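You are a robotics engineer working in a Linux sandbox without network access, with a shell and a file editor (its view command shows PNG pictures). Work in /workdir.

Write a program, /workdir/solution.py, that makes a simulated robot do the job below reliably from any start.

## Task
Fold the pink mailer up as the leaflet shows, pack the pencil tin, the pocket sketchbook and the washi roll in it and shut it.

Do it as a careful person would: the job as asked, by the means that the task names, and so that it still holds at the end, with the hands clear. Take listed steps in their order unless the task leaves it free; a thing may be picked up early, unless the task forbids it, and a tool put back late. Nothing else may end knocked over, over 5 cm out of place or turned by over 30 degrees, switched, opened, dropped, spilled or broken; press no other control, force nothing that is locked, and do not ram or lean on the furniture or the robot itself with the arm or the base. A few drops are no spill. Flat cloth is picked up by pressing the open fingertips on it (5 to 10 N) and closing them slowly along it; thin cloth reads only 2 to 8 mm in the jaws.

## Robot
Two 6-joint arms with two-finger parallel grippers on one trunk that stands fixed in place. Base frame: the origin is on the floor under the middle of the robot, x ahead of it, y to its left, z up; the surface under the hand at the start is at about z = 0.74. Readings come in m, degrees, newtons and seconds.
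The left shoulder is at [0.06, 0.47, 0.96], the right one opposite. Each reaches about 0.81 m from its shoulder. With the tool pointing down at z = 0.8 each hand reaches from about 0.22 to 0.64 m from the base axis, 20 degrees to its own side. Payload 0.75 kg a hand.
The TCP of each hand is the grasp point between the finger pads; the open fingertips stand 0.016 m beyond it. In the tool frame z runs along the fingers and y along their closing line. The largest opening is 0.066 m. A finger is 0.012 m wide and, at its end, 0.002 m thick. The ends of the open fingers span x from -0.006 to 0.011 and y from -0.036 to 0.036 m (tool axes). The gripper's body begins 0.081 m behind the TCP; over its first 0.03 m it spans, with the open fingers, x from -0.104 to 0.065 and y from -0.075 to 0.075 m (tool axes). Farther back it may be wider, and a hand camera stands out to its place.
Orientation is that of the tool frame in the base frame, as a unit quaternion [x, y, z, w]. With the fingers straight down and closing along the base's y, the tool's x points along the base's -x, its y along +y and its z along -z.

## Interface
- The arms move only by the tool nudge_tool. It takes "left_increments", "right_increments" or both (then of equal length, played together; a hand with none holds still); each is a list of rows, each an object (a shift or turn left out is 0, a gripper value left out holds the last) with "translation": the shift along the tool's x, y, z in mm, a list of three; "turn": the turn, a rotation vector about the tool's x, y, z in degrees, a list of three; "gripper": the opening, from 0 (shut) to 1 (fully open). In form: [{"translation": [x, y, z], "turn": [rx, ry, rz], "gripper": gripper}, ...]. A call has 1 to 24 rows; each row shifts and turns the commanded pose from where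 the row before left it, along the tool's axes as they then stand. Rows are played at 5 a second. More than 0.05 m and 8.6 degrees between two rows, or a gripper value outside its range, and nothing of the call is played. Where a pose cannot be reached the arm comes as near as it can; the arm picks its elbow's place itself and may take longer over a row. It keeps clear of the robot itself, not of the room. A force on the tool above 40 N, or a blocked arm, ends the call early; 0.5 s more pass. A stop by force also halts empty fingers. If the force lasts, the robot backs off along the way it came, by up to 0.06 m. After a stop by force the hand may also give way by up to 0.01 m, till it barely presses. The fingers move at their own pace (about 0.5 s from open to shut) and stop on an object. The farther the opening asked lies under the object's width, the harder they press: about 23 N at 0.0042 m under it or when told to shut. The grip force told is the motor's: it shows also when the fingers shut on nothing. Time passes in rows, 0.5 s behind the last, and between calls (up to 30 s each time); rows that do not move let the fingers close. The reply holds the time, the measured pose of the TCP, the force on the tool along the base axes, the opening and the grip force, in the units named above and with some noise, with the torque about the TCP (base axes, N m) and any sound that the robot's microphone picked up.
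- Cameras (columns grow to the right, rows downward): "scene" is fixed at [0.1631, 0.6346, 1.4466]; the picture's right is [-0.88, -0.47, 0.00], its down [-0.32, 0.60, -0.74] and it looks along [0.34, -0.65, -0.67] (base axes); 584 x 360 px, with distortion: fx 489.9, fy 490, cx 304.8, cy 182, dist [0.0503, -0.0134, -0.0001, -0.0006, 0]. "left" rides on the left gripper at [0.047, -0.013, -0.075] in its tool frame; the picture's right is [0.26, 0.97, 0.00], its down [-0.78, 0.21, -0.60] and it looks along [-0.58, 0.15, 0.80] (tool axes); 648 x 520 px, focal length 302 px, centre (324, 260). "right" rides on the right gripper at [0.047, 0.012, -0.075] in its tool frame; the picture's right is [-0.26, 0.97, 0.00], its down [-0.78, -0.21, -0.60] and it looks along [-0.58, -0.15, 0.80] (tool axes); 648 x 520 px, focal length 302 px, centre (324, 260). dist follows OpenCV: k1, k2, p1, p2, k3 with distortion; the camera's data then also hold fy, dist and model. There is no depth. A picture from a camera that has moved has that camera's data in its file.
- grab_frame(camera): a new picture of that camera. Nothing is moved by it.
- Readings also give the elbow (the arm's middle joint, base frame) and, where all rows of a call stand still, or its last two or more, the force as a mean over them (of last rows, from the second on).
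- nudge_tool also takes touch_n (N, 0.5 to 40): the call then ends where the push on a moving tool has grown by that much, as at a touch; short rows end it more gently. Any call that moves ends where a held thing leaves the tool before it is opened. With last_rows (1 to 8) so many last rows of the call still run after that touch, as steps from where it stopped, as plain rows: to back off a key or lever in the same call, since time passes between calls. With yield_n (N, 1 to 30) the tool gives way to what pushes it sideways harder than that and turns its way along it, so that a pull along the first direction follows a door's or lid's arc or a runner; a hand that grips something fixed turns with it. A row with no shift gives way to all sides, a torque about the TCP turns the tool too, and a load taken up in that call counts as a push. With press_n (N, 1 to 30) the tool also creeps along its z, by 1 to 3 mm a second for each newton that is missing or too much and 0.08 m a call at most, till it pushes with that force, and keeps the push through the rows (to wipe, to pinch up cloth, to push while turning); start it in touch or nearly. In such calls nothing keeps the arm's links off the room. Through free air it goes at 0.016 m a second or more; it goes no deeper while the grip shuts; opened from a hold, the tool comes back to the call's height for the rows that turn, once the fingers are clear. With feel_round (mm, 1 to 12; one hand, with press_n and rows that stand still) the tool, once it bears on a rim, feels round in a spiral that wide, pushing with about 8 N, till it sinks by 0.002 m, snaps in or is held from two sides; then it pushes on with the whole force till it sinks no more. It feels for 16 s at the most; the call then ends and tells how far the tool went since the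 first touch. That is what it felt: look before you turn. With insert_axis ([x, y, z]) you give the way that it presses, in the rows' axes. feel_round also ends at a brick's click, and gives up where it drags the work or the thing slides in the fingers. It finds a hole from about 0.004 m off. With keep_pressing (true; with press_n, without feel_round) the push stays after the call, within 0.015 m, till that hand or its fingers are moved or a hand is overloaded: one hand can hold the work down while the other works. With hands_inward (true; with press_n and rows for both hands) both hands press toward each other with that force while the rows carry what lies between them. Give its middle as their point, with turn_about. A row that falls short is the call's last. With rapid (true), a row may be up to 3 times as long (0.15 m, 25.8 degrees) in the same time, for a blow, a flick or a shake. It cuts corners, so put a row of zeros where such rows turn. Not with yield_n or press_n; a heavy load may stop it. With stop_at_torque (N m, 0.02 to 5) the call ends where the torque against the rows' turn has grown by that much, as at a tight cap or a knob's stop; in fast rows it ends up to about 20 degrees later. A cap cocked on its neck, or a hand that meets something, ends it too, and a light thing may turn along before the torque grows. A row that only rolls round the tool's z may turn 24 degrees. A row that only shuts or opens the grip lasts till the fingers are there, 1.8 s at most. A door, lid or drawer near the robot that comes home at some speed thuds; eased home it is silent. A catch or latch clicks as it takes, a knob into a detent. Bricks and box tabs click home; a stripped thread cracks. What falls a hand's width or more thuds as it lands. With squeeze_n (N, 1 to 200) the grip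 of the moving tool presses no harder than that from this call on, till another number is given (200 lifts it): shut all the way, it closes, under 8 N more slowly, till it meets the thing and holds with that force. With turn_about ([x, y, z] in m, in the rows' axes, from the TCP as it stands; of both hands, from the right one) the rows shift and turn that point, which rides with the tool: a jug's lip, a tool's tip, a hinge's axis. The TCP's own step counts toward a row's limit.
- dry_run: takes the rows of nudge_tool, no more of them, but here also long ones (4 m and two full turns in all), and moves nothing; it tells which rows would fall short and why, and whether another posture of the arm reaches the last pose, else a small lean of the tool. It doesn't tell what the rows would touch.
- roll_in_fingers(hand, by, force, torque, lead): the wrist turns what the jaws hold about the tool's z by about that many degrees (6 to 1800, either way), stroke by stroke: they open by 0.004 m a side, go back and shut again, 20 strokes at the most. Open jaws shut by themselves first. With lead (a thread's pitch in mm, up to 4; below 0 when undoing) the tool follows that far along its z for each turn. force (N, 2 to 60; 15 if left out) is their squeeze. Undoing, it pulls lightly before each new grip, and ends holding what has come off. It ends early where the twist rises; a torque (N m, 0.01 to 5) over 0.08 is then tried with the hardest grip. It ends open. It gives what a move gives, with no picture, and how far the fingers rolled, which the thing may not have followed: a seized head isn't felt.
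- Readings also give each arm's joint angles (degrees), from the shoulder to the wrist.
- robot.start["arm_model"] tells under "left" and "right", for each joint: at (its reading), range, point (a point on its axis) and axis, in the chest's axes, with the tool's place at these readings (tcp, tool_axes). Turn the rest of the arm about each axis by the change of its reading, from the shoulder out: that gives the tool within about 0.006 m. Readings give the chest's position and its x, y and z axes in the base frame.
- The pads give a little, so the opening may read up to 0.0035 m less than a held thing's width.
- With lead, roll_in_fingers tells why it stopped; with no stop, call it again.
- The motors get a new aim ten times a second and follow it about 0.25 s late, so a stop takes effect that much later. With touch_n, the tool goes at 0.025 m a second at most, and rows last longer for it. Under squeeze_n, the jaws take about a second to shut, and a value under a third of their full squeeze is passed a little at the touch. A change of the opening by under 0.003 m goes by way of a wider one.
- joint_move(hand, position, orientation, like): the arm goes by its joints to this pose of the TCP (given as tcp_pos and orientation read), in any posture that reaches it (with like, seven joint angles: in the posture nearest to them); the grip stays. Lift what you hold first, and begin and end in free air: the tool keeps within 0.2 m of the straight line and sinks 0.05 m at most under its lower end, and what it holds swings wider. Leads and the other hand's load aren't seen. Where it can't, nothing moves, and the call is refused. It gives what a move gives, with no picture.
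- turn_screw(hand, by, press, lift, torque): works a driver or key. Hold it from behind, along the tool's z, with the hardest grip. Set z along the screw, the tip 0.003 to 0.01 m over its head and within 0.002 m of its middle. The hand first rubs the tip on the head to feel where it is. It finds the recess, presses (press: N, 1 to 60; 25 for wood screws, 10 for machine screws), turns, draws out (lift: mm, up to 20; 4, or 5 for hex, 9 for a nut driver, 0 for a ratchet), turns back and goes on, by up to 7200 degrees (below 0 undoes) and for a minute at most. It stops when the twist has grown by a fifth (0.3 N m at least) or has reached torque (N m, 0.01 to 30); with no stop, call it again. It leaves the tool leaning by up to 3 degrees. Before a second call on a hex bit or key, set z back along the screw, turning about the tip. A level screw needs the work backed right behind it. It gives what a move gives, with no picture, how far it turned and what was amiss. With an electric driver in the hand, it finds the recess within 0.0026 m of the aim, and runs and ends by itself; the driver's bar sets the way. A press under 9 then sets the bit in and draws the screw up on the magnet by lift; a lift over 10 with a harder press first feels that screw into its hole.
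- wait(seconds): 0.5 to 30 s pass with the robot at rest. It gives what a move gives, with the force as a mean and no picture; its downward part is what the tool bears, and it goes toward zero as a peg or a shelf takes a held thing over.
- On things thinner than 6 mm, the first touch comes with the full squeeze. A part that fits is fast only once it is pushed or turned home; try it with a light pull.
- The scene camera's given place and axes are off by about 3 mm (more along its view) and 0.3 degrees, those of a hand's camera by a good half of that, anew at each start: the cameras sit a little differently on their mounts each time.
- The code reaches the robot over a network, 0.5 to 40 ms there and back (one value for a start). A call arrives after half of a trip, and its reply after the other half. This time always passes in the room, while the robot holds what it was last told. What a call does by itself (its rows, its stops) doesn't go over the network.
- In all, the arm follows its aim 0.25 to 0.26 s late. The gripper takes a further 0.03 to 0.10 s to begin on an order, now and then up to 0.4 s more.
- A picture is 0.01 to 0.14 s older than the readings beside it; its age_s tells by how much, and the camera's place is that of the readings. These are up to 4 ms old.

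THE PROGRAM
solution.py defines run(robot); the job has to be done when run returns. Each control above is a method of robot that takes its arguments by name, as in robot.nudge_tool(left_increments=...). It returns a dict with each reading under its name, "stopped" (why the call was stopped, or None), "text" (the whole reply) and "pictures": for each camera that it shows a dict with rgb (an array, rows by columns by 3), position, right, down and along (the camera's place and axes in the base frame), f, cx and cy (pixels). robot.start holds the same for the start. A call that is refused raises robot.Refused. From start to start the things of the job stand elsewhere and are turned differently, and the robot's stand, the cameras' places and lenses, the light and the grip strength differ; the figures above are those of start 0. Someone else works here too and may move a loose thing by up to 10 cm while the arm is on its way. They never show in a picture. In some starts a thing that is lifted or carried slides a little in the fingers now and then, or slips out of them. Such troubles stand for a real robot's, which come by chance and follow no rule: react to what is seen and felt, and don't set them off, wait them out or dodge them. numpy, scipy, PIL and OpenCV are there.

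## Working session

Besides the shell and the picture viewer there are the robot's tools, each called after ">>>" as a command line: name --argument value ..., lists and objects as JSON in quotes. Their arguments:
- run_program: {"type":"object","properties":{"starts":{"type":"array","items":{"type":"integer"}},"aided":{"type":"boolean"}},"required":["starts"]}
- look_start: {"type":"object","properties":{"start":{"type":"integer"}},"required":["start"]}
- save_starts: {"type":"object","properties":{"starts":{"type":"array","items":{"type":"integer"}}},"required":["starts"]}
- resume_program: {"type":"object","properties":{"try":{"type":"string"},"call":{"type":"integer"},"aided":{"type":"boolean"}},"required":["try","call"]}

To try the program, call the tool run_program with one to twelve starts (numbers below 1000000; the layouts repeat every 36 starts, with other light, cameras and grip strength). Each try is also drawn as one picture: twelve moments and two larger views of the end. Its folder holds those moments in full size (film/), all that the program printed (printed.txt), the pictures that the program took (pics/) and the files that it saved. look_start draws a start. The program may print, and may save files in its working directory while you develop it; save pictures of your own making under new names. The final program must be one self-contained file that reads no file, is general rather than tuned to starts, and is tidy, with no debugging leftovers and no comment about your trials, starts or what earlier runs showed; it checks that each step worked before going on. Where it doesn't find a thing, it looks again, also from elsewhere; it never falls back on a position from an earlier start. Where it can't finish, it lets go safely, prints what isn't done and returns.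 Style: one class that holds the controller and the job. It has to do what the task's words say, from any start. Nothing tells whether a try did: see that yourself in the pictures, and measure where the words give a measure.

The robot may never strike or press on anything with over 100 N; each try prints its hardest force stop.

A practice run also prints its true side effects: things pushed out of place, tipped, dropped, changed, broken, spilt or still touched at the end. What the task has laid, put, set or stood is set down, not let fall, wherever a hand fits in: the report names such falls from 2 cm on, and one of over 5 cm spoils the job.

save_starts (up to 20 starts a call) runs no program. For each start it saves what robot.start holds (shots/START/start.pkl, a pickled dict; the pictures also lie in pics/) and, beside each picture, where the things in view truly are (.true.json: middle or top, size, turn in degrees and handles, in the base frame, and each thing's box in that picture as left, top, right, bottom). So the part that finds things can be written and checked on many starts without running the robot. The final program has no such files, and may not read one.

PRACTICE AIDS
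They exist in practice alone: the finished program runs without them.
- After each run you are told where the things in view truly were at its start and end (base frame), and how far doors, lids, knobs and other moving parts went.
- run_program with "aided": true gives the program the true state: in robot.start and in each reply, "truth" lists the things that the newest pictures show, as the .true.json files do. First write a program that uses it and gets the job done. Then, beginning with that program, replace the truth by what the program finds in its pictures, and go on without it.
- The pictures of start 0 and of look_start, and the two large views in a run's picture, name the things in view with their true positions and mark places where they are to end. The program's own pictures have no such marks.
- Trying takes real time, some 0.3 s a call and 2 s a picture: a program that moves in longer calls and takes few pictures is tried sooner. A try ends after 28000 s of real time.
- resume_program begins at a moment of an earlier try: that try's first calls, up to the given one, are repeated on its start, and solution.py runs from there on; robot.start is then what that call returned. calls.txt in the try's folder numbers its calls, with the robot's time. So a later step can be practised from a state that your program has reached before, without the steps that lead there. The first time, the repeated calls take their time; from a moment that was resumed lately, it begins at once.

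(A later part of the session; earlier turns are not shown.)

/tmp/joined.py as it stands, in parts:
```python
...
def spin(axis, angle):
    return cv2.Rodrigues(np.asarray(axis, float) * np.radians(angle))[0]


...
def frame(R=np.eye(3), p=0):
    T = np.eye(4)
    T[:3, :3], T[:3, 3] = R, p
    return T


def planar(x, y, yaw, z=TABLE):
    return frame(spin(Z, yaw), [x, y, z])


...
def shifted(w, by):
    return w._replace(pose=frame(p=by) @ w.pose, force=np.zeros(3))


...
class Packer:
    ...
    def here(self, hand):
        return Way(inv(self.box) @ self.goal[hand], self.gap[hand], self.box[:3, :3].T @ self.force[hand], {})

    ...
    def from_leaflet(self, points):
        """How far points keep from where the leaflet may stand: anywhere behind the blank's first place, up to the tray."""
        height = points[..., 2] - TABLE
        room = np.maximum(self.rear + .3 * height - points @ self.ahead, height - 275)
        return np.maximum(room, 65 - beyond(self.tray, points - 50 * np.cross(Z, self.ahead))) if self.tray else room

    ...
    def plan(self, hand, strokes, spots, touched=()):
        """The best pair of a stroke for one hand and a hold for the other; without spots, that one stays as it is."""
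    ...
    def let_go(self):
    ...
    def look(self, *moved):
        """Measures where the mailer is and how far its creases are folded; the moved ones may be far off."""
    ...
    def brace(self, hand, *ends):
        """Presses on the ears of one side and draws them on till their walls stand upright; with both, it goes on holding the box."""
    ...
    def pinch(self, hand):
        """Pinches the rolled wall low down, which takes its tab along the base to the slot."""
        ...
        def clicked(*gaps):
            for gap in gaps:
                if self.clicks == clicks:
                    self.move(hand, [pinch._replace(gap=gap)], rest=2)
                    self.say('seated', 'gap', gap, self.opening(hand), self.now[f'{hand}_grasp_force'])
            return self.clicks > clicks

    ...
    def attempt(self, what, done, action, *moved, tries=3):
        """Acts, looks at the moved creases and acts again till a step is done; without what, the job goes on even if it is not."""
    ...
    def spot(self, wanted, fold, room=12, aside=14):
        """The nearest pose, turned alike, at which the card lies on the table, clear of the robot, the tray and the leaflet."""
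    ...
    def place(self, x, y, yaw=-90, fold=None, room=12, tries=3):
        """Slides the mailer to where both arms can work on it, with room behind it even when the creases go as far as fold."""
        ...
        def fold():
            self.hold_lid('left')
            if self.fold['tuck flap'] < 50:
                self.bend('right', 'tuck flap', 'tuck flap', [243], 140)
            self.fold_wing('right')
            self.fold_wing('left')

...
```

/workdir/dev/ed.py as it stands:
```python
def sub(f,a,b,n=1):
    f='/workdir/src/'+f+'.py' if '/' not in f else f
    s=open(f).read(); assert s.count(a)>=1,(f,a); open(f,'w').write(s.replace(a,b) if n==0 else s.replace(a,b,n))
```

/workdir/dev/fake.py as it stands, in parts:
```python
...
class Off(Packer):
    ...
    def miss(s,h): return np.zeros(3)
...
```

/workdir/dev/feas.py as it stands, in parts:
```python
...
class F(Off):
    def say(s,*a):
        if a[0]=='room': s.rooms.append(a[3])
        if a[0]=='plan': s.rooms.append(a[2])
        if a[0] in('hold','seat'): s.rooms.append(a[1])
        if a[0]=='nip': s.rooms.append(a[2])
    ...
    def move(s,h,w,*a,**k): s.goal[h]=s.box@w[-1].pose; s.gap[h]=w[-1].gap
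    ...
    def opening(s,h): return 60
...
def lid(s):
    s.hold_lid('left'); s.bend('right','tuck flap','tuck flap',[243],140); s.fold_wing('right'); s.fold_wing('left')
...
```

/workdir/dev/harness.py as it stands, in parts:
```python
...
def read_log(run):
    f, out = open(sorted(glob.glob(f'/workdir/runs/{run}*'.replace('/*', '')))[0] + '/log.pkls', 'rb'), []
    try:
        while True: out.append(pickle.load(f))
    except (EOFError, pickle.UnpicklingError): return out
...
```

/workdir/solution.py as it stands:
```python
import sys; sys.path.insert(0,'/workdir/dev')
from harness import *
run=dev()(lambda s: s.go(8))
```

View /workdir/view/a.png

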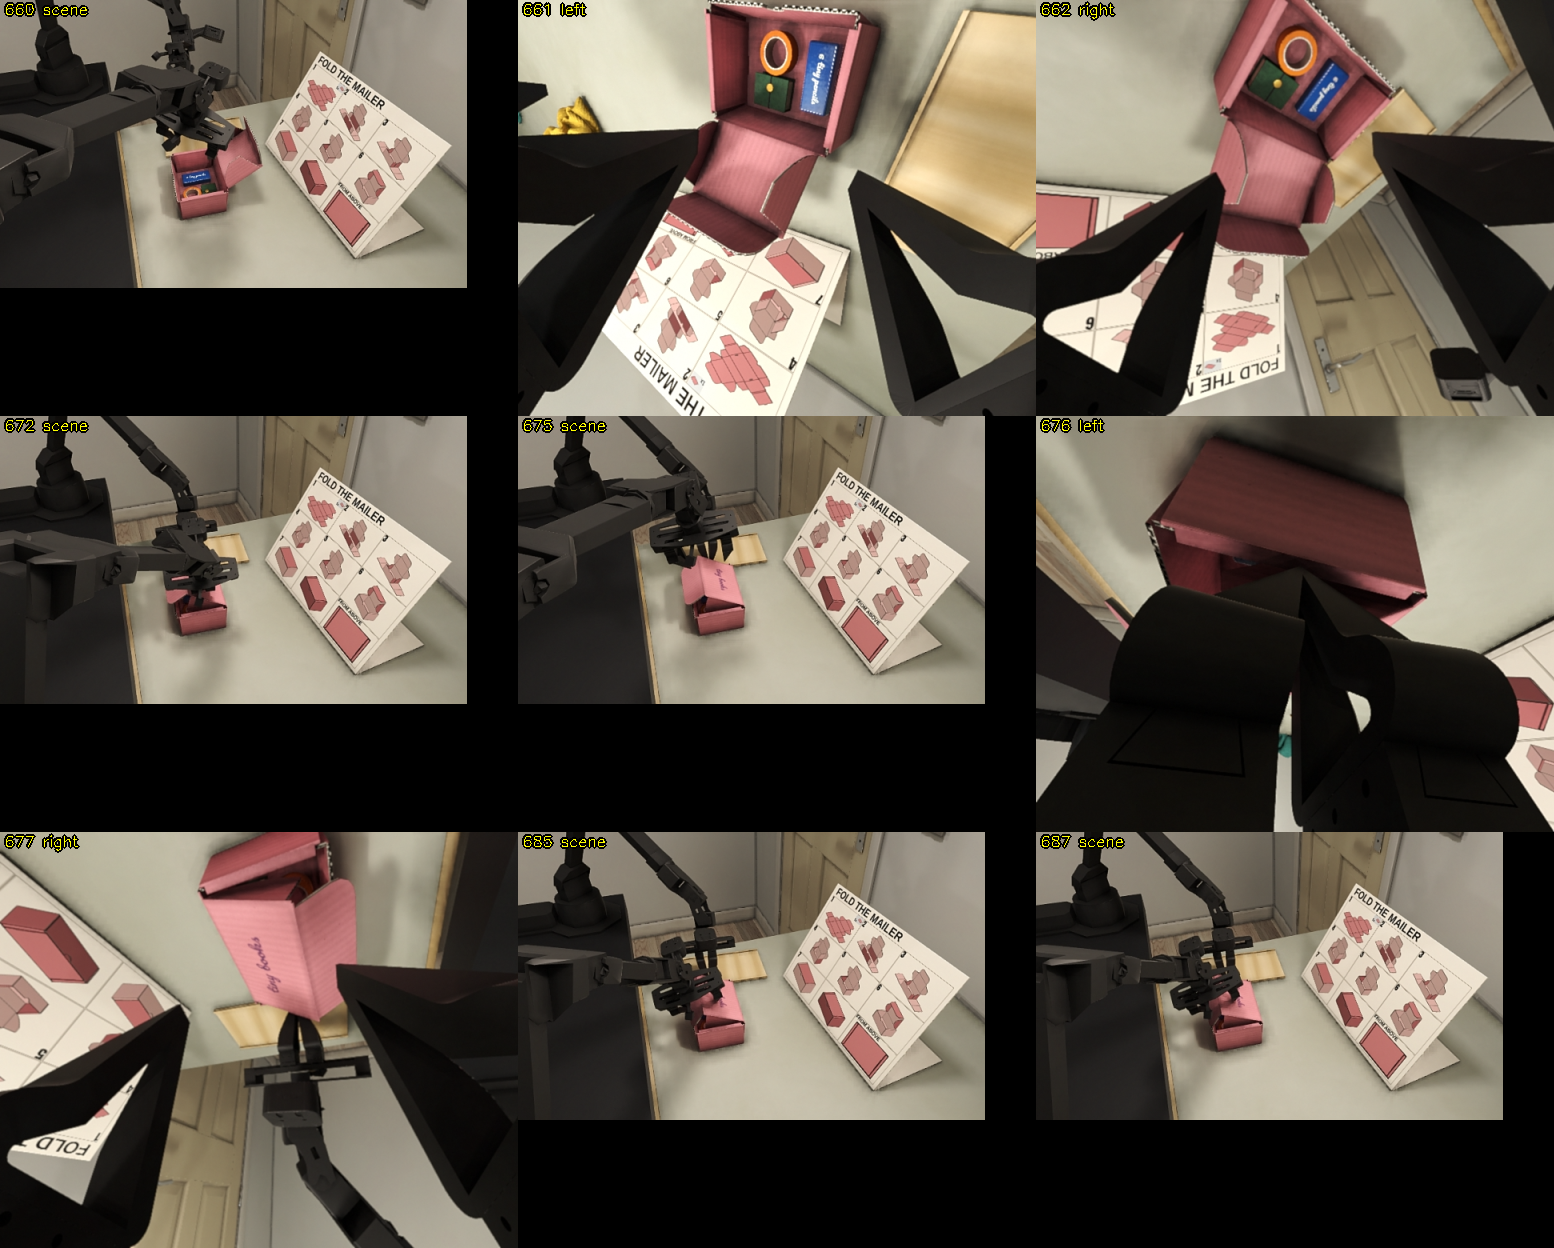

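```bash
cd /workdir; for r in 122_start{2,6,8,9,10,12,16,17,18} 120_start{3,4,13,19}; do echo "$r: $(grep -a -B30 ' lowered' runs/$r/out.txt | grep -a 'plan\|lowered' | tail -2 | cut -d' ' -f2- | tr -s ' ' | tr '\n' ' ') $(grep -a -m1 'on lid' runs/$r/out.txt | cut -d']' -f2)"; done; ./o 122_start9 476 483 | cut -c1-170; cd dev; python - <<'E'
from harness import *
for r,a,b in (('122_start9',465,497),('122_start17',495,525),('122_start28',603,635),('122_start12',517,547)):
    print(r,[(e['n'],[round(v*1000) for v in e['truth']['pocket sketchbook']['centre']],e['truth']['pocket sketchbook']['yaw']) for e in read_log(r) if a<=e['n']<=b and 'pocket sketchbook' in e['truth'] and e['cam']=='left'])
E
```

```text
122_start2: plan right 0.9 hold [-77.3 0. 68.6] [ 53. 0. -84.8] lowered [ 0. 1.5 -0.1] LLW=100 RLW=103 L=66 TF=73   TF=88 FW=82 LLW=100 L=92 RLW=103
122_start6: plan right -1.3 hold [-76.9 0. 68. ] [ 40.7 0. -91.4] lowered [2.1 8. 3.2] LLW=100 RLW=103 L=60 TF=66   LLW=130 TF=88 FW=82 L=92 RLW=103
122_start8: plan right 1.2 hold [-77.3 0. 68.6] [ 53. 0. -84.8] lowered [-0.3 3.6 0.9] LLW=102 RLW=103 L=74 TF=73   LLW=130 FW=83 TF=87 L=92 RLW=103
122_start9: plan right 1.2 hold [-77.3 0. 68.6] [ 53. 0. -84.8] lowered [-1.3 3.2 1.4] LLW=105 RLW=103 L=64 TF=71   LLW=130 TF=88 FW=84 L=92 RLW=103
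122_start10: plan right 2.2 hold [-77.3 0. 68.6] [ 53. 0. -84.8] lowered [-0.4 1.9 -2.8] LLW=100 RLW=103 L=69 TF=73   TF=88 LLW=100 FW=83 L=92 RLW=103
122_start12: plan right -0.6 hold [-76.9 0. 68. ] [ 40.7 0. -91.4] lowered [ 3.3 18. 5. ] LLW=105 RLW=103 L=62 TF=67   LLW=108 TF=84 L=68 RLW=103 FW=84
122_start16: plan right 1.3 hold [-77.3 0. 68.6] [ 53. 0. -84.8] lowered [-0.1 1.3 0. ] LLW=100 RLW=103 L=66 TF=72   LLW=100 TF=88 FW=83 L=92 RLW=103
122_start17: plan right 0.9 hold [-77.3 0. 68.6] [ 53. 0. -84.8] lowered [0.1 1.3 1.4] LLW=100 RLW=103 L=72 TF=72   LLW=100 TF=87 FW=84 L=92 RLW=103
122_start18: plan right 0.8 hold [-76.8 0. 69. ] [ 53. 0. -84.8] lowered [ 5.6 20. 8.2] LLW=114 RLW=103 L=61 TF=72   LLW=109 TF=89 L=68 RLW=103 FW=88
120_start3: plan right 2.2 hold [-82. 0. 68.] [ 40.7 0. -91.4] lowered [-1.2 2.2 1.1] LLW=100 RLW=103 L=69 TF=72   LLW=100 TF=88 FW=82 L=92 RLW=103
120_start4: plan right -0.3 hold [-82. 0. 68.3] [ 40.7 0. -91.4] lowered [ 0.8 1.6 -0.2] LLW=100 RLW=103 L=66 TF=72   LLW=100 TF=88 FW=82 RLW=103 L=92
120_start13: plan right 0.9 hold [-82. 0. 68.] [ 40.7 0. -91.4] lowered [ 0.6 2.5 -0.6] LLW=100 RLW=89 L=66 TF=73   LLW=100 TF=86 FW=82 L=93 RLW=89
120_start19: plan right -0.2 hold [-82. 0. 68.] [ 40.7 0. -91.4] lowered [ 1. 1.9 -1.1] LLW=100 RLW=103 L=66 TF=72   TF=86 FW=83 LLW=100 L=94 RLW=103
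476 again 1.9 [-0.3 -0.2 0. ]
477 . l 3 F [0.2 0. 1.4] ask [0. 0. 0.] tip [-182. -37.6 39.3] miss [-0.6 1.1 1.4] gap 65.6 bias [0.2 -0.4 0.3]
478 . l 1 F [-1.1 1.8 1.2] ask [0. 0. 0.] tip [-180.4 -38.1 36.9] miss [1. 0.6 -1. ] gap 65.6 bias [0.2 -0.4 0.3]
479 . l 1 F [4. -4.2 -3.5] ask [0. 0. 0.] tip [-180.5 -38.4 38.5] miss [0.9 0.3 0.6] gap 65.6 bias [0.2 -0.4 0.3]
480 . l 4 F [-1.5 7.9 33.8] ask [0. 0. 0.] tip [-179.8 -39.9 23.6] miss [2.3 3.5 13.3] gap 63.9 bias [0.2 -0.4 0.3]
481 . l 1 F [-6.4 9.4 27.6] ask [0. 0. 0.] tip [-173.5 -35.8 23.4] miss [8.6 7.7 13. ] gap 65.0 bias [0.2 -0.4 0.3]
482 . l 6 F [-0.6 0.4 23.3] ask [0. 0. 0.] tip [-163.5 -36.5 23.8] miss [18.6 7. 13.4] gap 27.3 bias [0.2 -0.4 0.3]
482 gripped 27.3 [18.6 7. 13.4]
482 TROUBLE the pocket sketchbook is not in the fingers
483 . l 3 F [-0.5 0.5 23.6] ask [0. 0. 0.] tip [-166.2 -34.6 23.6] miss [15.9 8.9 13.3] gap 41.1 bias [0.2 -0.4 0.3]
122_start9 [(471, [294, 182, 754], -7.0), (474, [294, 182, 754], -7.0), (476, [294, 182, 754], -7.0), (488, [290, 155, 754], -8.0), (492, [290, 155, 754], -8.0), (495, [290, 155, 754], -8.0)]
122_start17 [(501, [311, 145, 754], -3.0), (504, [311, 145, 754], -3.0), (506, [311, 145, 754], -3.0), (516, [310, 108, 754], -5.0), (520, [310, 108, 754], -5.0), (523, [310, 108, 754], -5.0)]
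122_start28 [(608, [325, 256, 754], 125.0), (610, [325, 256, 754], 125.0), (613, [325, 256, 754], 125.0), (615, [325, 256, 754], 125.0), (626, [351, 256, 754], 122.0), (630, [351, 256, 754], 122.0), (633, [351, 256, 754], 122.0)]
122_start12 [(522, [342, 216, 754], -12.0), (525, [342, 216, 754], -12.0), (527, [342, 216, 754], -12.0), (539, [372, 225, 754], -12.0), (543, [372, 225, 754], -12.0), (546, [372, 225, 754], -12.0)]
```

```bash
cd /workdir; ./o 122_start12 696 714 | sed 's/bias.*//' | cut -c1-150; cd dev; cat t91.py; python t91.py 122_start28 672 2>&1 | tail -12
```

```text
698 LOOK 443/638 (334,-15,-92) d(18,-11,2) BW=83 L=34 TF=74 LWT=85(!91) LIW=93(!88) RWT=86(!80) RIW=94(!99) err -0.8 -2.8 0.2
698 MARK shutting the lid 1657s rss359
698 plan right 5.0 hold [-79.6 0. 67.6] [64.3 0. -76.6]
698 travel left 5 5 15
699 . l 16 F [-1.8 0.7 1. ] ask [0. 0. 0.] tip [-107.8 -0.4 134.1] miss [-2.5 -0.4 -4. ] gap 0.0 
700 . l 3 F [-2.3 2.6 0.5] ask [0. 0. 0.] tip [-84.3 -2.2 76.2] miss [-1.3 -2.2 -0.8] gap 0.0 
701 . l 1 F [-3.3 3.4 1.2] ask [0. 0. 0.] tip [-82. 0.3 75.8] miss [1. 0.3 -1.2] gap 0.0 
702 . l 4 F [-3. 2.7 11.4] ask [0. 0. -8.] tip [-78.2 0.9 66.3] miss [1.4 0.9 -1.3] gap 0.0 
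703 . l 1 F [-2.1 1.7 20.7] ask [0. 0. -18.] tip [-78.2 1. 66. ] miss [1.4 1. -1.6] gap 0.0 
703 travel right 18 14 7
704 . r 8 F [-6.2 -6.2 -0.4] ask [0. 0. 0.] tip [26.7 3.7 190.6] miss [2. 0.1 -1.7] gap 58.7 
705 . r 3 F [1. 1. 2.6] ask [0. 0. 0.] tip [24.6 -1.3 142.6] miss [2.5 2.2 1.2] gap 58.7 
706 . r 1 F [-2.1 -3.1 0.5] ask [0. 0. 0.] tip [22.8 -1.6 140.5] miss [0.8 1.9 -0.9] gap 58.4 
707 . r 1 F [6.1 6.2 -0.8] ask [0. 0. 0.] tip [21.8 -3.3 140.5] miss [-0.2 0.2 -1. ] gap 58.4 
708 . r 15 F [-4.8 -4.2 23. ] ask [0. 0. -1.8] tip [13.9 -23.3 95.1] miss [-6.2 0.4 16.4] gap 39.6 
709 . r 15 F [-2.8 -5.1 17. ] ask [0. 0. -3.] tip [19.9 -42.2 62.5] miss [-0.2 0.6 5.9] gap 65.6 
710 . r 3 F [-1.1 -1.5 20.4] ask [0. 0. -8.] tip [19.9 -42.3 62.3] miss [-0.2 0.5 5.7] gap 66.1 
711 . r 1 F [-0.2 -1. 25.7] ask [0. 0. -15.5] tip [19.9 -42.4 62.2] miss [-0.2 0.5 5.5] gap 66.1 
712 on lid [-0.2 0.5 5.5] TF=40 LLW=100 FW=85 L=86 RLW=103
713 . r 12 F [-0.1 -3.8 14.5] ask [0. 0. -15.5] tip [21.3 -36.6 64.1] miss [1.2 0.2 2.9] gap 36.7 
714 shut 36.7 [1.2 0.2 2.9] LLW=100 TF=59 L=85 FW=91 RLW=103
from fake import *
import feas
st=pickle.load(open(f'/workdir/runs/{sys.argv[1]}/state{sys.argv[2]}.pkl','rb'))
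class G(feas.F):
    explain=Off.explain
s=G(st['box']); s.rooms=[]
for k in 'fold','ahead','front','rear','tray','places','latched','packed': setattr(s,k,st[k])
print({ab(k):round(v) for k,v in s.fold.items()},s.box[:2,3],s.rear,s.ahead,s.tray.pose[:2,3])
try: feas.lid(s)
except Halt as e: print(e)
print(s.rooms)
{'FW': 83, 'BW': 83, 'L': -50, 'TF': 1, 'LFE': 90, 'LBE': 90, 'LLW': 0, 'LOW': 90, 'LWT': 85, 'LIW': 93, 'RFE': 90, 'RBE': 90, 'RLW': 24, 'ROW': 90, 'RWT': 86, 'RIW': 94} [338.1   1.8] 559.4880676533087 [0.7 0.7 0. ] [276.7 313.2]
    -55:reach1 -31:reach1 -2:reach1 -2:reach1 [100.   0.   0.] [100.   0.   0.] [0.  0.8 0.5]
the left lid wing is out of reach
[]
```

```bash
cd /workdir; cp -r src src_bak_122; cd dev; python - <<'E'
from ed import sub
sub('c_job','''        ways, hold = self.plan(hand, strokes, [(-81.5 * s, y, 66) for y in (0, -20)], LID)''','''        ways, hold = self.plan(hand, strokes, [(-85.5 * s, y, 66) for y in (0, -20)], LID)''')
sub('c_job','''[] if self.holding else [(-81.5 * s, y, 66) for y in (0, -20)]''','''[] if self.holding else [(-84.5 * s, y, 66) for y in (0, -20)]''')
sub('c_job','''                    self.move(hand, [pinch._replace(gap=gap)], rest=2)
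''','''                    self.move(hand, [pinch._replace(gap=gap)], rest=2, squeeze_n=200)
''')
sub('c_job','''        self.move(hand, [shifted(pinch, -2 * out)._replace(gap=16), pinch], 40, rest=3)
        self.let_go()
        if clicked(12.5, 8):
            return
''','''        self.move(hand, [shifted(pinch, -2 * out)._replace(gap=16), pinch], 40, rest=5, squeeze_n=10)
        self.let_go()
        self.say('seated', 'free', self.opening(hand), self.now[f'{hand}_grasp_force'])
        if clicked():
            return
''')
sub('c_job','''        self.move(hand, pick[2:], 40)
''','''        self.move(hand, pick[2:], 30)
        if self.miss(hand)[2] > 7:
            raise Halt(f'a finger stands on the {name}')
''')
sub('d_steps','''            for _ in range(2):
                w, lean = self.here(hand), self.fold['back wall'] - self.fold['front wall']
                if 3 < abs(lean) < 16:
                    self.move(hand, [w._replace(pose=frame(p=.55 * lean * Y) @ w.pose)], 10, rest=1)
                    self.say('evened', lean, self.miss(hand))
                    self.look(*WALLS)
            if self.fold['lid'] < -30 and min(map(self.fold.get, WALLS)) > least - 2:
                return
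''','''            if self.fold['lid'] < -30 and min(map(self.fold.get, WALLS)) > least:
                return
''')
sub('d_steps','''        for least in 82, 79, 77:
            self.brace(hand, *ENDS)
            self.look(*WALLS)
            if self.fold['lid'] > -30 and min(map(self.fold.get, WALLS)) > least:
''','''        for least in 83, 81, 77:
            self.brace(hand, *ENDS)
            self.look(*WALLS)
            for _ in range(2):
                if 70 < min(map(self.fold.get, WALLS)) < 84.5 or 90 < max(map(self.fold.get, WALLS)):
                    self.trim_walls(hand)
                    self.look(*WALLS)
            if self.fold['lid'] > -30 and min(map(self.fold.get, WALLS)) > least:
''')
sub('c_job','''    def open_lid(self, hand, to):''','''    def trim_walls(self, hand, to=87.5):
        """Rolls, shifts and closes the bracing fingers along with the ears under them, so that both walls come to the same angle."""
        w, (front, back) = self.here(hand), (to - self.fold[wall] for wall in WALLS)
        pose = frame(p=[0, .45, 0] * np.array(front - back) - .3 * (front + back) * Z) @ w.pose @ frame(spin(Z, 1.25 * (front - back) / w.pose[0, 2]))
        self.move(hand, [w._replace(pose=pose, gap=w.gap - .9 * max(0, front + back))], 5, rest=1)
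        self.say('braced', 'trim', front, back, self.opening(hand), self.miss(hand))
        self.fold.update(dict.fromkeys(WALLS, to))

    def open_lid(self, hand, to):''')
sub('d_steps','''    def spot(self, wanted, fold, room=12, aside=14):
        """The nearest pose, turned alike, at which the card lies on the table, clear of the robot, the tray and the leaflet."""''','''    def spot(self, wanted, fold, room=12, aside=14, firm=1):
        """The nearest pose, turned alike, at which the card lies on the table, clear of the robot, the tray and the leaflet.

        A shift to or from the robot counts firm times as much as one to the side.
        """''')
sub('d_steps''','''for shift in shifts], room + back - self.from_leaflet(card).min()]
        return frame(p=shifts[(np.maximum(lacks, 0).sum(0) + norm(shifts, axis=1) / 5).argmin()]) @ wanted''','''for shift in shifts],
                 room + back - min(self.from_leaflet(card + side * room * wanted[:3, 0]).min() for side in (-1, 1))]
        return frame(p=shifts[(np.maximum(lacks, 0).sum(0) + norm(shifts * [firm, 1, 1], axis=1) / 5).argmin()]) @ wanted''')
sub('d_steps','''fold=None, room=12, tries=3):''','''fold=None, room=12, firm=1, tries=3):''')
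sub('d_steps','''{**self.fold, **(fold or {})}, room)''','''{**self.fold, **(fold or {})}, room, firm=firm)''')
sub('d_steps','''        self.place(373, -110)
''','''        self.place(373, -110, firm=4)
''')
sub('d_steps','''        self.attempt('shutting the lid', lambda: self.fold['back wall'] + self.fold['lid'] > 175, close, 'lid', 'tuck flap')''','''        for what, least in (None, 177), ('shutting the lid', 174):
            self.attempt(what, lambda: self.fold['back wall'] + self.fold['lid'] > least, close, 'lid', 'tuck flap', tries=2)''')
E
grep -a MARK ../runs/122_start11/out.txt | sed -n '/left wall/p'; grep -a "MARK" ../runs/122_start6/out.txt | sed -n '/left wall/p' | head -3; grep -n "^WALLS\|^ENDS\|^TIP\|^CARD" ../src/*.py; python - <<'E'
from fake import *
import feas
for run,call,args,kw in (('122_start28',672,(340,0),dict(room=125)),('122_start33',131,(373,-110),dict(firm=4))):
    st=pickle.load(open(f'/workdir/runs/{run}/state{call}.pkl','rb'))
    s=feas.F(st['box']); s.rooms=[]
    for k in 'fold','ahead','front','rear','tray','places','latched','packed': setattr(s,k,st[k])
    s.box=s.spot(planar(*args,-90),s.fold,**kw); print(s.box[:2,3])
    if call==672:
        try: feas.lid(s)
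        except Halt as e: print(e)
        print(s.rooms)
E
```

```text
252 MARK STAGE roll the left wall over 614s cpu31 rss412
282 MARK locking the left wall 680s cpu35 rss412
226 MARK STAGE roll the left wall over 542s cpu31 rss346
254 MARK locking the left wall 603s cpu35 rss346
475 MARK locking the left wall 991s cpu55 rss346
../src/a_geom.py:32:TIP, OPEN = np.array([4., 0, 16]), 66.
../src/a_geom.py:201:CARD = 3.
../src/a_geom.py:235:ENDS, WALLS = ('front', 'back'), ('front wall', 'back wall')
[335.  -5.]
the left lid wing is out of reach
[]
[ 373. -160.]
```

```bash
cd /workdir; ls; wc -l src/*; cat r; cat dev/build.py
```

```text
dev
f
final.py
o
pics
r
runs
shots
solution.py
src
src_0430
src_bak_090
src_bak_117
src_bak_120
src_bak_122
start0
view
   345 src/a_geom.py
   296 src/a_vision.py
   352 src/b_motion.py
   173 src/b_sight.py
   560 src/c_job.py
   216 src/d_steps.py
  1942 total
#!/bin/bash
# r run call [code] : solution.py that resumes there
cat > /workdir/solution.py <<F
import sys; sys.path.insert(0,'/workdir/dev')
from harness import *
def job(s):
    ${3:-s.go(8)}
run=dev(('$1',$2)${4:+,$4})(job)
F
import re, os
src='\n'.join(open('/workdir/src/'+f).read() for f in sorted(os.listdir('/workdir/src')) if f.endswith('.py'))
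src=''.join(l for l in src.splitlines(True) if not re.match(r'\s*self\.(say|mark|checked)\(',l))
src=re.sub(r'\n\n\n+(    # ---)',r'\n\n\1',src)
src=re.sub(r'\n\n\n\n+',r'\n\n\n',src)
src=re.sub(r'([^\n])\n\n(class |def |# ----)',r'\1\n\n\n\2',src)
src=re.sub(r'(# ------+ [^\n]*)\n\n\n',r'\1\n\n',src)
compile(src,'solution.py','exec')
open('/workdir/final.py','w').write(src); print(len(src.splitlines()),'lines')
```

```bash
cd /workdir; cat src/d_steps.py
```

```text
    # ------------------------------------------------------------ the job

    def attempt(self, what, done, action, *moved, tries=3):
        """Acts, looks at the moved creases and acts again till a step is done; without what, the job goes on even if it is not."""
        trouble = 'it did not hold'
        for _ in range(tries):
            if done():
                return
            self.mark(what)
            try:
                moved = action() or moved
                self.let_go()
            except Halt as halt:
                trouble = halt
                self.say('TROUBLE', halt)
                self.back_off()
            self.look(*moved)
        if what and not done():
            raise Halt(f'{what}: {trouble}')

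    def spot(self, wanted, fold, room=12, aside=14, firm=1):
        """The nearest pose, turned alike, at which the card lies on the table, clear of the robot, the tray and the leaflet.

        A shift to or from the robot counts firm times as much as one to the side.
        """
        poses, shifts = panel_poses(fold), corners(np.arange(-150, 101, 5), np.arange(-150, 151, 5), [0])
        card = apply(wanted, thinned(np.concatenate([apply(poses[name], panel_points(name)) for name in PANELS]), 12))
        low, raised, back = card[card[:, 2] < TABLE + 35], card[card[:, 2] > TABLE + 8], shifts @ self.ahead
        lacks = [3 * (self.front + 5 - (apply(wanted, panel_points('base')) @ self.ahead).min() - back),
                 3 * (PLATFORM[0] + 8 - raised[:, 0].min(initial=np.inf) - shifts[:, 0]),
                 [2 * (aside - beyond(self.tray, low + shift).min()) for shift in shifts],
                 room + back - min(self.from_leaflet(card + side * room * wanted[:3, 0]).min() for side in (-1, 1))]
        return frame(p=shifts[(np.maximum(lacks, 0).sum(0) + norm(shifts * [firm, 1, 1], axis=1) / 5).argmin()]) @ wanted

    def place(self, x, y, yaw=-90, fold=None, room=12, firm=1, tries=3):
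        """Slides the mailer to where both arms can work on it, with room behind it even when the creases go as far as fold."""
        to = self.spot(planar(x, y, yaw), {**self.fold, **(fold or {})}, room, firm=firm)

        def slide():
            turn = min(65, apart(self.box, to)[1])
            return self.slide([self.spot(between(self.box, to, t), self.fold, 12, 14 + .4 * turn) for t in np.linspace(0, 1, 7)[1:-1]] + [to])

        self.say('place', to[:2, 3])
        self.attempt(None, lambda: np.less(apart(self.box, to), (12, 4)).all(), slide, tries=tries)

    def fold_to(self, name, least, action, *moved, tries=3):
        self.attempt(f'folding the {name}', lambda: self.fold[name] > least, action, name, *moved, tries=tries)

    def start_fold(self, name):
        self.fold_to(name, 11, lambda: self.start(name), tries=6)

    def raise_walls(self):
        nearest = min(('right inner wall', 'front wall', 'left inner wall'), key=lambda name: (self.box[:3, :3] @ PANELS[name].out) @ [.2, 1, 0])
        if self.fold['back wall'] < 8:
            for name in dict.fromkeys((nearest, 'right inner wall')):
                self.start_fold(name)
                self.place(370, -110, tries=2)
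            for name in 'left inner wall', 'right lid wing':
                self.start_fold(name)
        spots = [(-20, 0), (-40, 0), (-60, 0), (-60, -25), (-105, -10)]
        self.fold_to('back wall', 30, lambda: self.lift('right', 'back wall', 'right lid wing', [(103, 196.5)], 108, spots, 1.5), 'lid', 'right lid wing')
        self.fold_to('back wall', 62, self.bend_back_wall, 'lid', 'right lid wing')
        self.place(373, -110, firm=4)
        self.start_fold('front wall')
        edges, spots = [(24, -114.3), (44, -114.3), (62, -114.3)], [(-25, 30), (-45, 30), (-60, 25), (-100, 20)]
        self.fold_to('front wall', 65, lambda: self.lift('right', 'front wall', 'front wall', edges, 144, spots, 3, 22))

    def fold_ears(self):
        for end, hand in itertools.product(ENDS, HANDS):
            self.fold_to(f'{hand} {end} ear', 72, lambda: self.swing(hand, end), f'{end} wall')

    def stand_walls(self, hand):
        """Holds the front and back walls upright by their ears, with the lid bent back."""
        for end, wall in zip(ENDS, WALLS):
            self.attempt(None, lambda: self.fold[wall] > 64, lambda: self.brace(hand, end), wall, tries=2)
        for least in 83, 81, 77:
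            self.brace(hand, *ENDS)
            self.look(*WALLS)
            for _ in range(2):
                if 70 < min(map(self.fold.get, WALLS)) < 84.5 or 90 < max(map(self.fold.get, WALLS)):
                    self.trim_walls(hand)
                    self.look(*WALLS)
            if self.fold['lid'] > -30 and min(map(self.fold.get, WALLS)) > least:
                self.open_lid(OTHER[hand], -100)
                self.look('lid', *WALLS)
            if self.fold['lid'] < -30 and min(map(self.fold.get, WALLS)) > least:
                return
            self.let_go()
            self.look(*WALLS)
        raise Halt('the walls did not come upright')

    def roll_wall(self, hand):
        s, first, (outer, top, inner, *_) = SIDE[hand], not self.latched, [f'{hand} {part}' for part in SIDE_WALL]
        spots = [(-20 * s, 0), (-40 * s, 0), (0, 0)] if first else [(-80 * s, y, 66) for y in (0, -20, 20)]

        def roll():
            if first:
                self.stand_walls(OTHER[hand])
            ways = self.roll_over(hand, () if first else spots)
            if norm(self.miss(hand)) < 14:
                self.seat(hand)
            if hand not in self.latched:
                self.move(hand, ways[::-1], 55)
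                self.fold.update({outer: 51., top: 38., inner: 66.})

        self.fold_to(outer, 35, lambda: self.lift(hand, outer, inner, [(214 * s, -20)], 100, spots, 1.5, 16), top, inner)
        if first:
            self.place(345, -50, fold={'back wall': 85, 'lid': -90})
        self.attempt(f'locking the {hand} wall', lambda: hand in self.latched, roll, outer, top, inner)
        if first:
            self.place(340, 0)

    def is_packed(self, name):
        return beyond(Place(self.box, (122, 80)), self.places[name].pose[:3, 3]) < 0

    def packing_place(self):
        """Where the mailer should stand for the left hand to get both at the things and into it."""
        box, rated = self.box, []
        for x, y in (340, 0), (340, -45), (295, -30), (295, -70), (260, -70), (295, -105), (260, -110), (260, -150):
            self.box = self.spot(planar(x, y, -90), self.fold, 60)
            rooms = [self.pick_and_put('left', name)[0] for name in THINGS if name not in self.packed]
            rated.append((sum(min(0, room - 1.5) for room in rooms), *self.box[:2, 3]))
            if not rated[-1][0]:
                break
        self.box = box
        self.say('packing place', np.array(rated).ravel())
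        return max(rated, key=lambda rating: rating[0])[1:]

    def pack_things(self):
        self.place(*self.packing_place())
        for name in THINGS:
            self.mark(name)
            for _ in range(7):
                self.find(name)
                if self.is_packed(name):
                    break
                try:
                    self.pack(name)
                except Halt as halt:
                    self.say('TROUBLE', halt)
                    self.back_off()
                    self.look()
            else:
                raise Halt(f'packing the {name}')
            self.packed.append(name)
        self.look()

    def fold_lid_flaps(self):
        def fold():
            self.hold_lid('left')
            if self.fold['tuck flap'] < 50:
                self.bend('right', 'tuck flap', 'tuck flap', [243], 140)
            self.fold_wing('right')
            self.fold_wing('left')

        self.place(340, 0, room=125)
        self.attempt('folding the lid\'s flaps', lambda: self.fold['tuck flap'] > 50 and min(self.fold[name] for name in LID[2:]) > 78, fold, *LID)

    def shut(self):
        def close():
            if self.fold['lid'] < 10:
                self.lower_lid('right')
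                self.look('lid')
            self.tuck('right')

        if self.fold['lid'] < 10:
            self.place(350, 0, -94)
        for what, least in (None, 177), ('shutting the lid', 174):
            self.attempt(what, lambda: self.fold['back wall'] + self.fold['lid'] > least, close, 'lid', 'tuck flap', tries=2)

    def steps(self):
        return [('find the mailer and the things', self.prepare), ('raise the front and back walls', self.raise_walls),
                ('fold the ears in', self.fold_ears), ('roll the left wall over', lambda: self.roll_wall('left')),
                ('roll the right wall over', lambda: self.roll_wall('right')), ('pack the things', self.pack_things),
                ('fold the lid\'s wings and flap', self.fold_lid_flaps), ('shut the lid', self.shut)]

    def prepare(self):
        self.find_mailer()
        self.survey(self.calibrate())

    def persist(self, step):
        """Takes a step up again from what is seen where it came to a halt."""
        for left in 2, 1, 0:
            try:
                if left < 2:
                    self.back_off()
                    if self.tray:
                        self.look()
                return step()
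            except Halt as halt:
                self.say('AGAIN', halt)
                if not left:
                    raise

    def withdraw(self):
        for _ in range(3):
            with contextlib.suppress(Halt, self.robot.Refused):
                self.back_off()
                for hand in HANDS:
                    self.travel(hand, self.parked(hand))
                return

    def run(self):
        steps = self.steps()
        try:
            while steps:
                self.persist(steps[0][1])
                del steps[0]
        except (Halt, self.robot.Refused) as trouble:
            print(f'Stopped at {trouble}. Not done: ' + '; '.join(name for name, _ in steps))
        self.withdraw()


def run(robot):
    Packer(robot).run()
```

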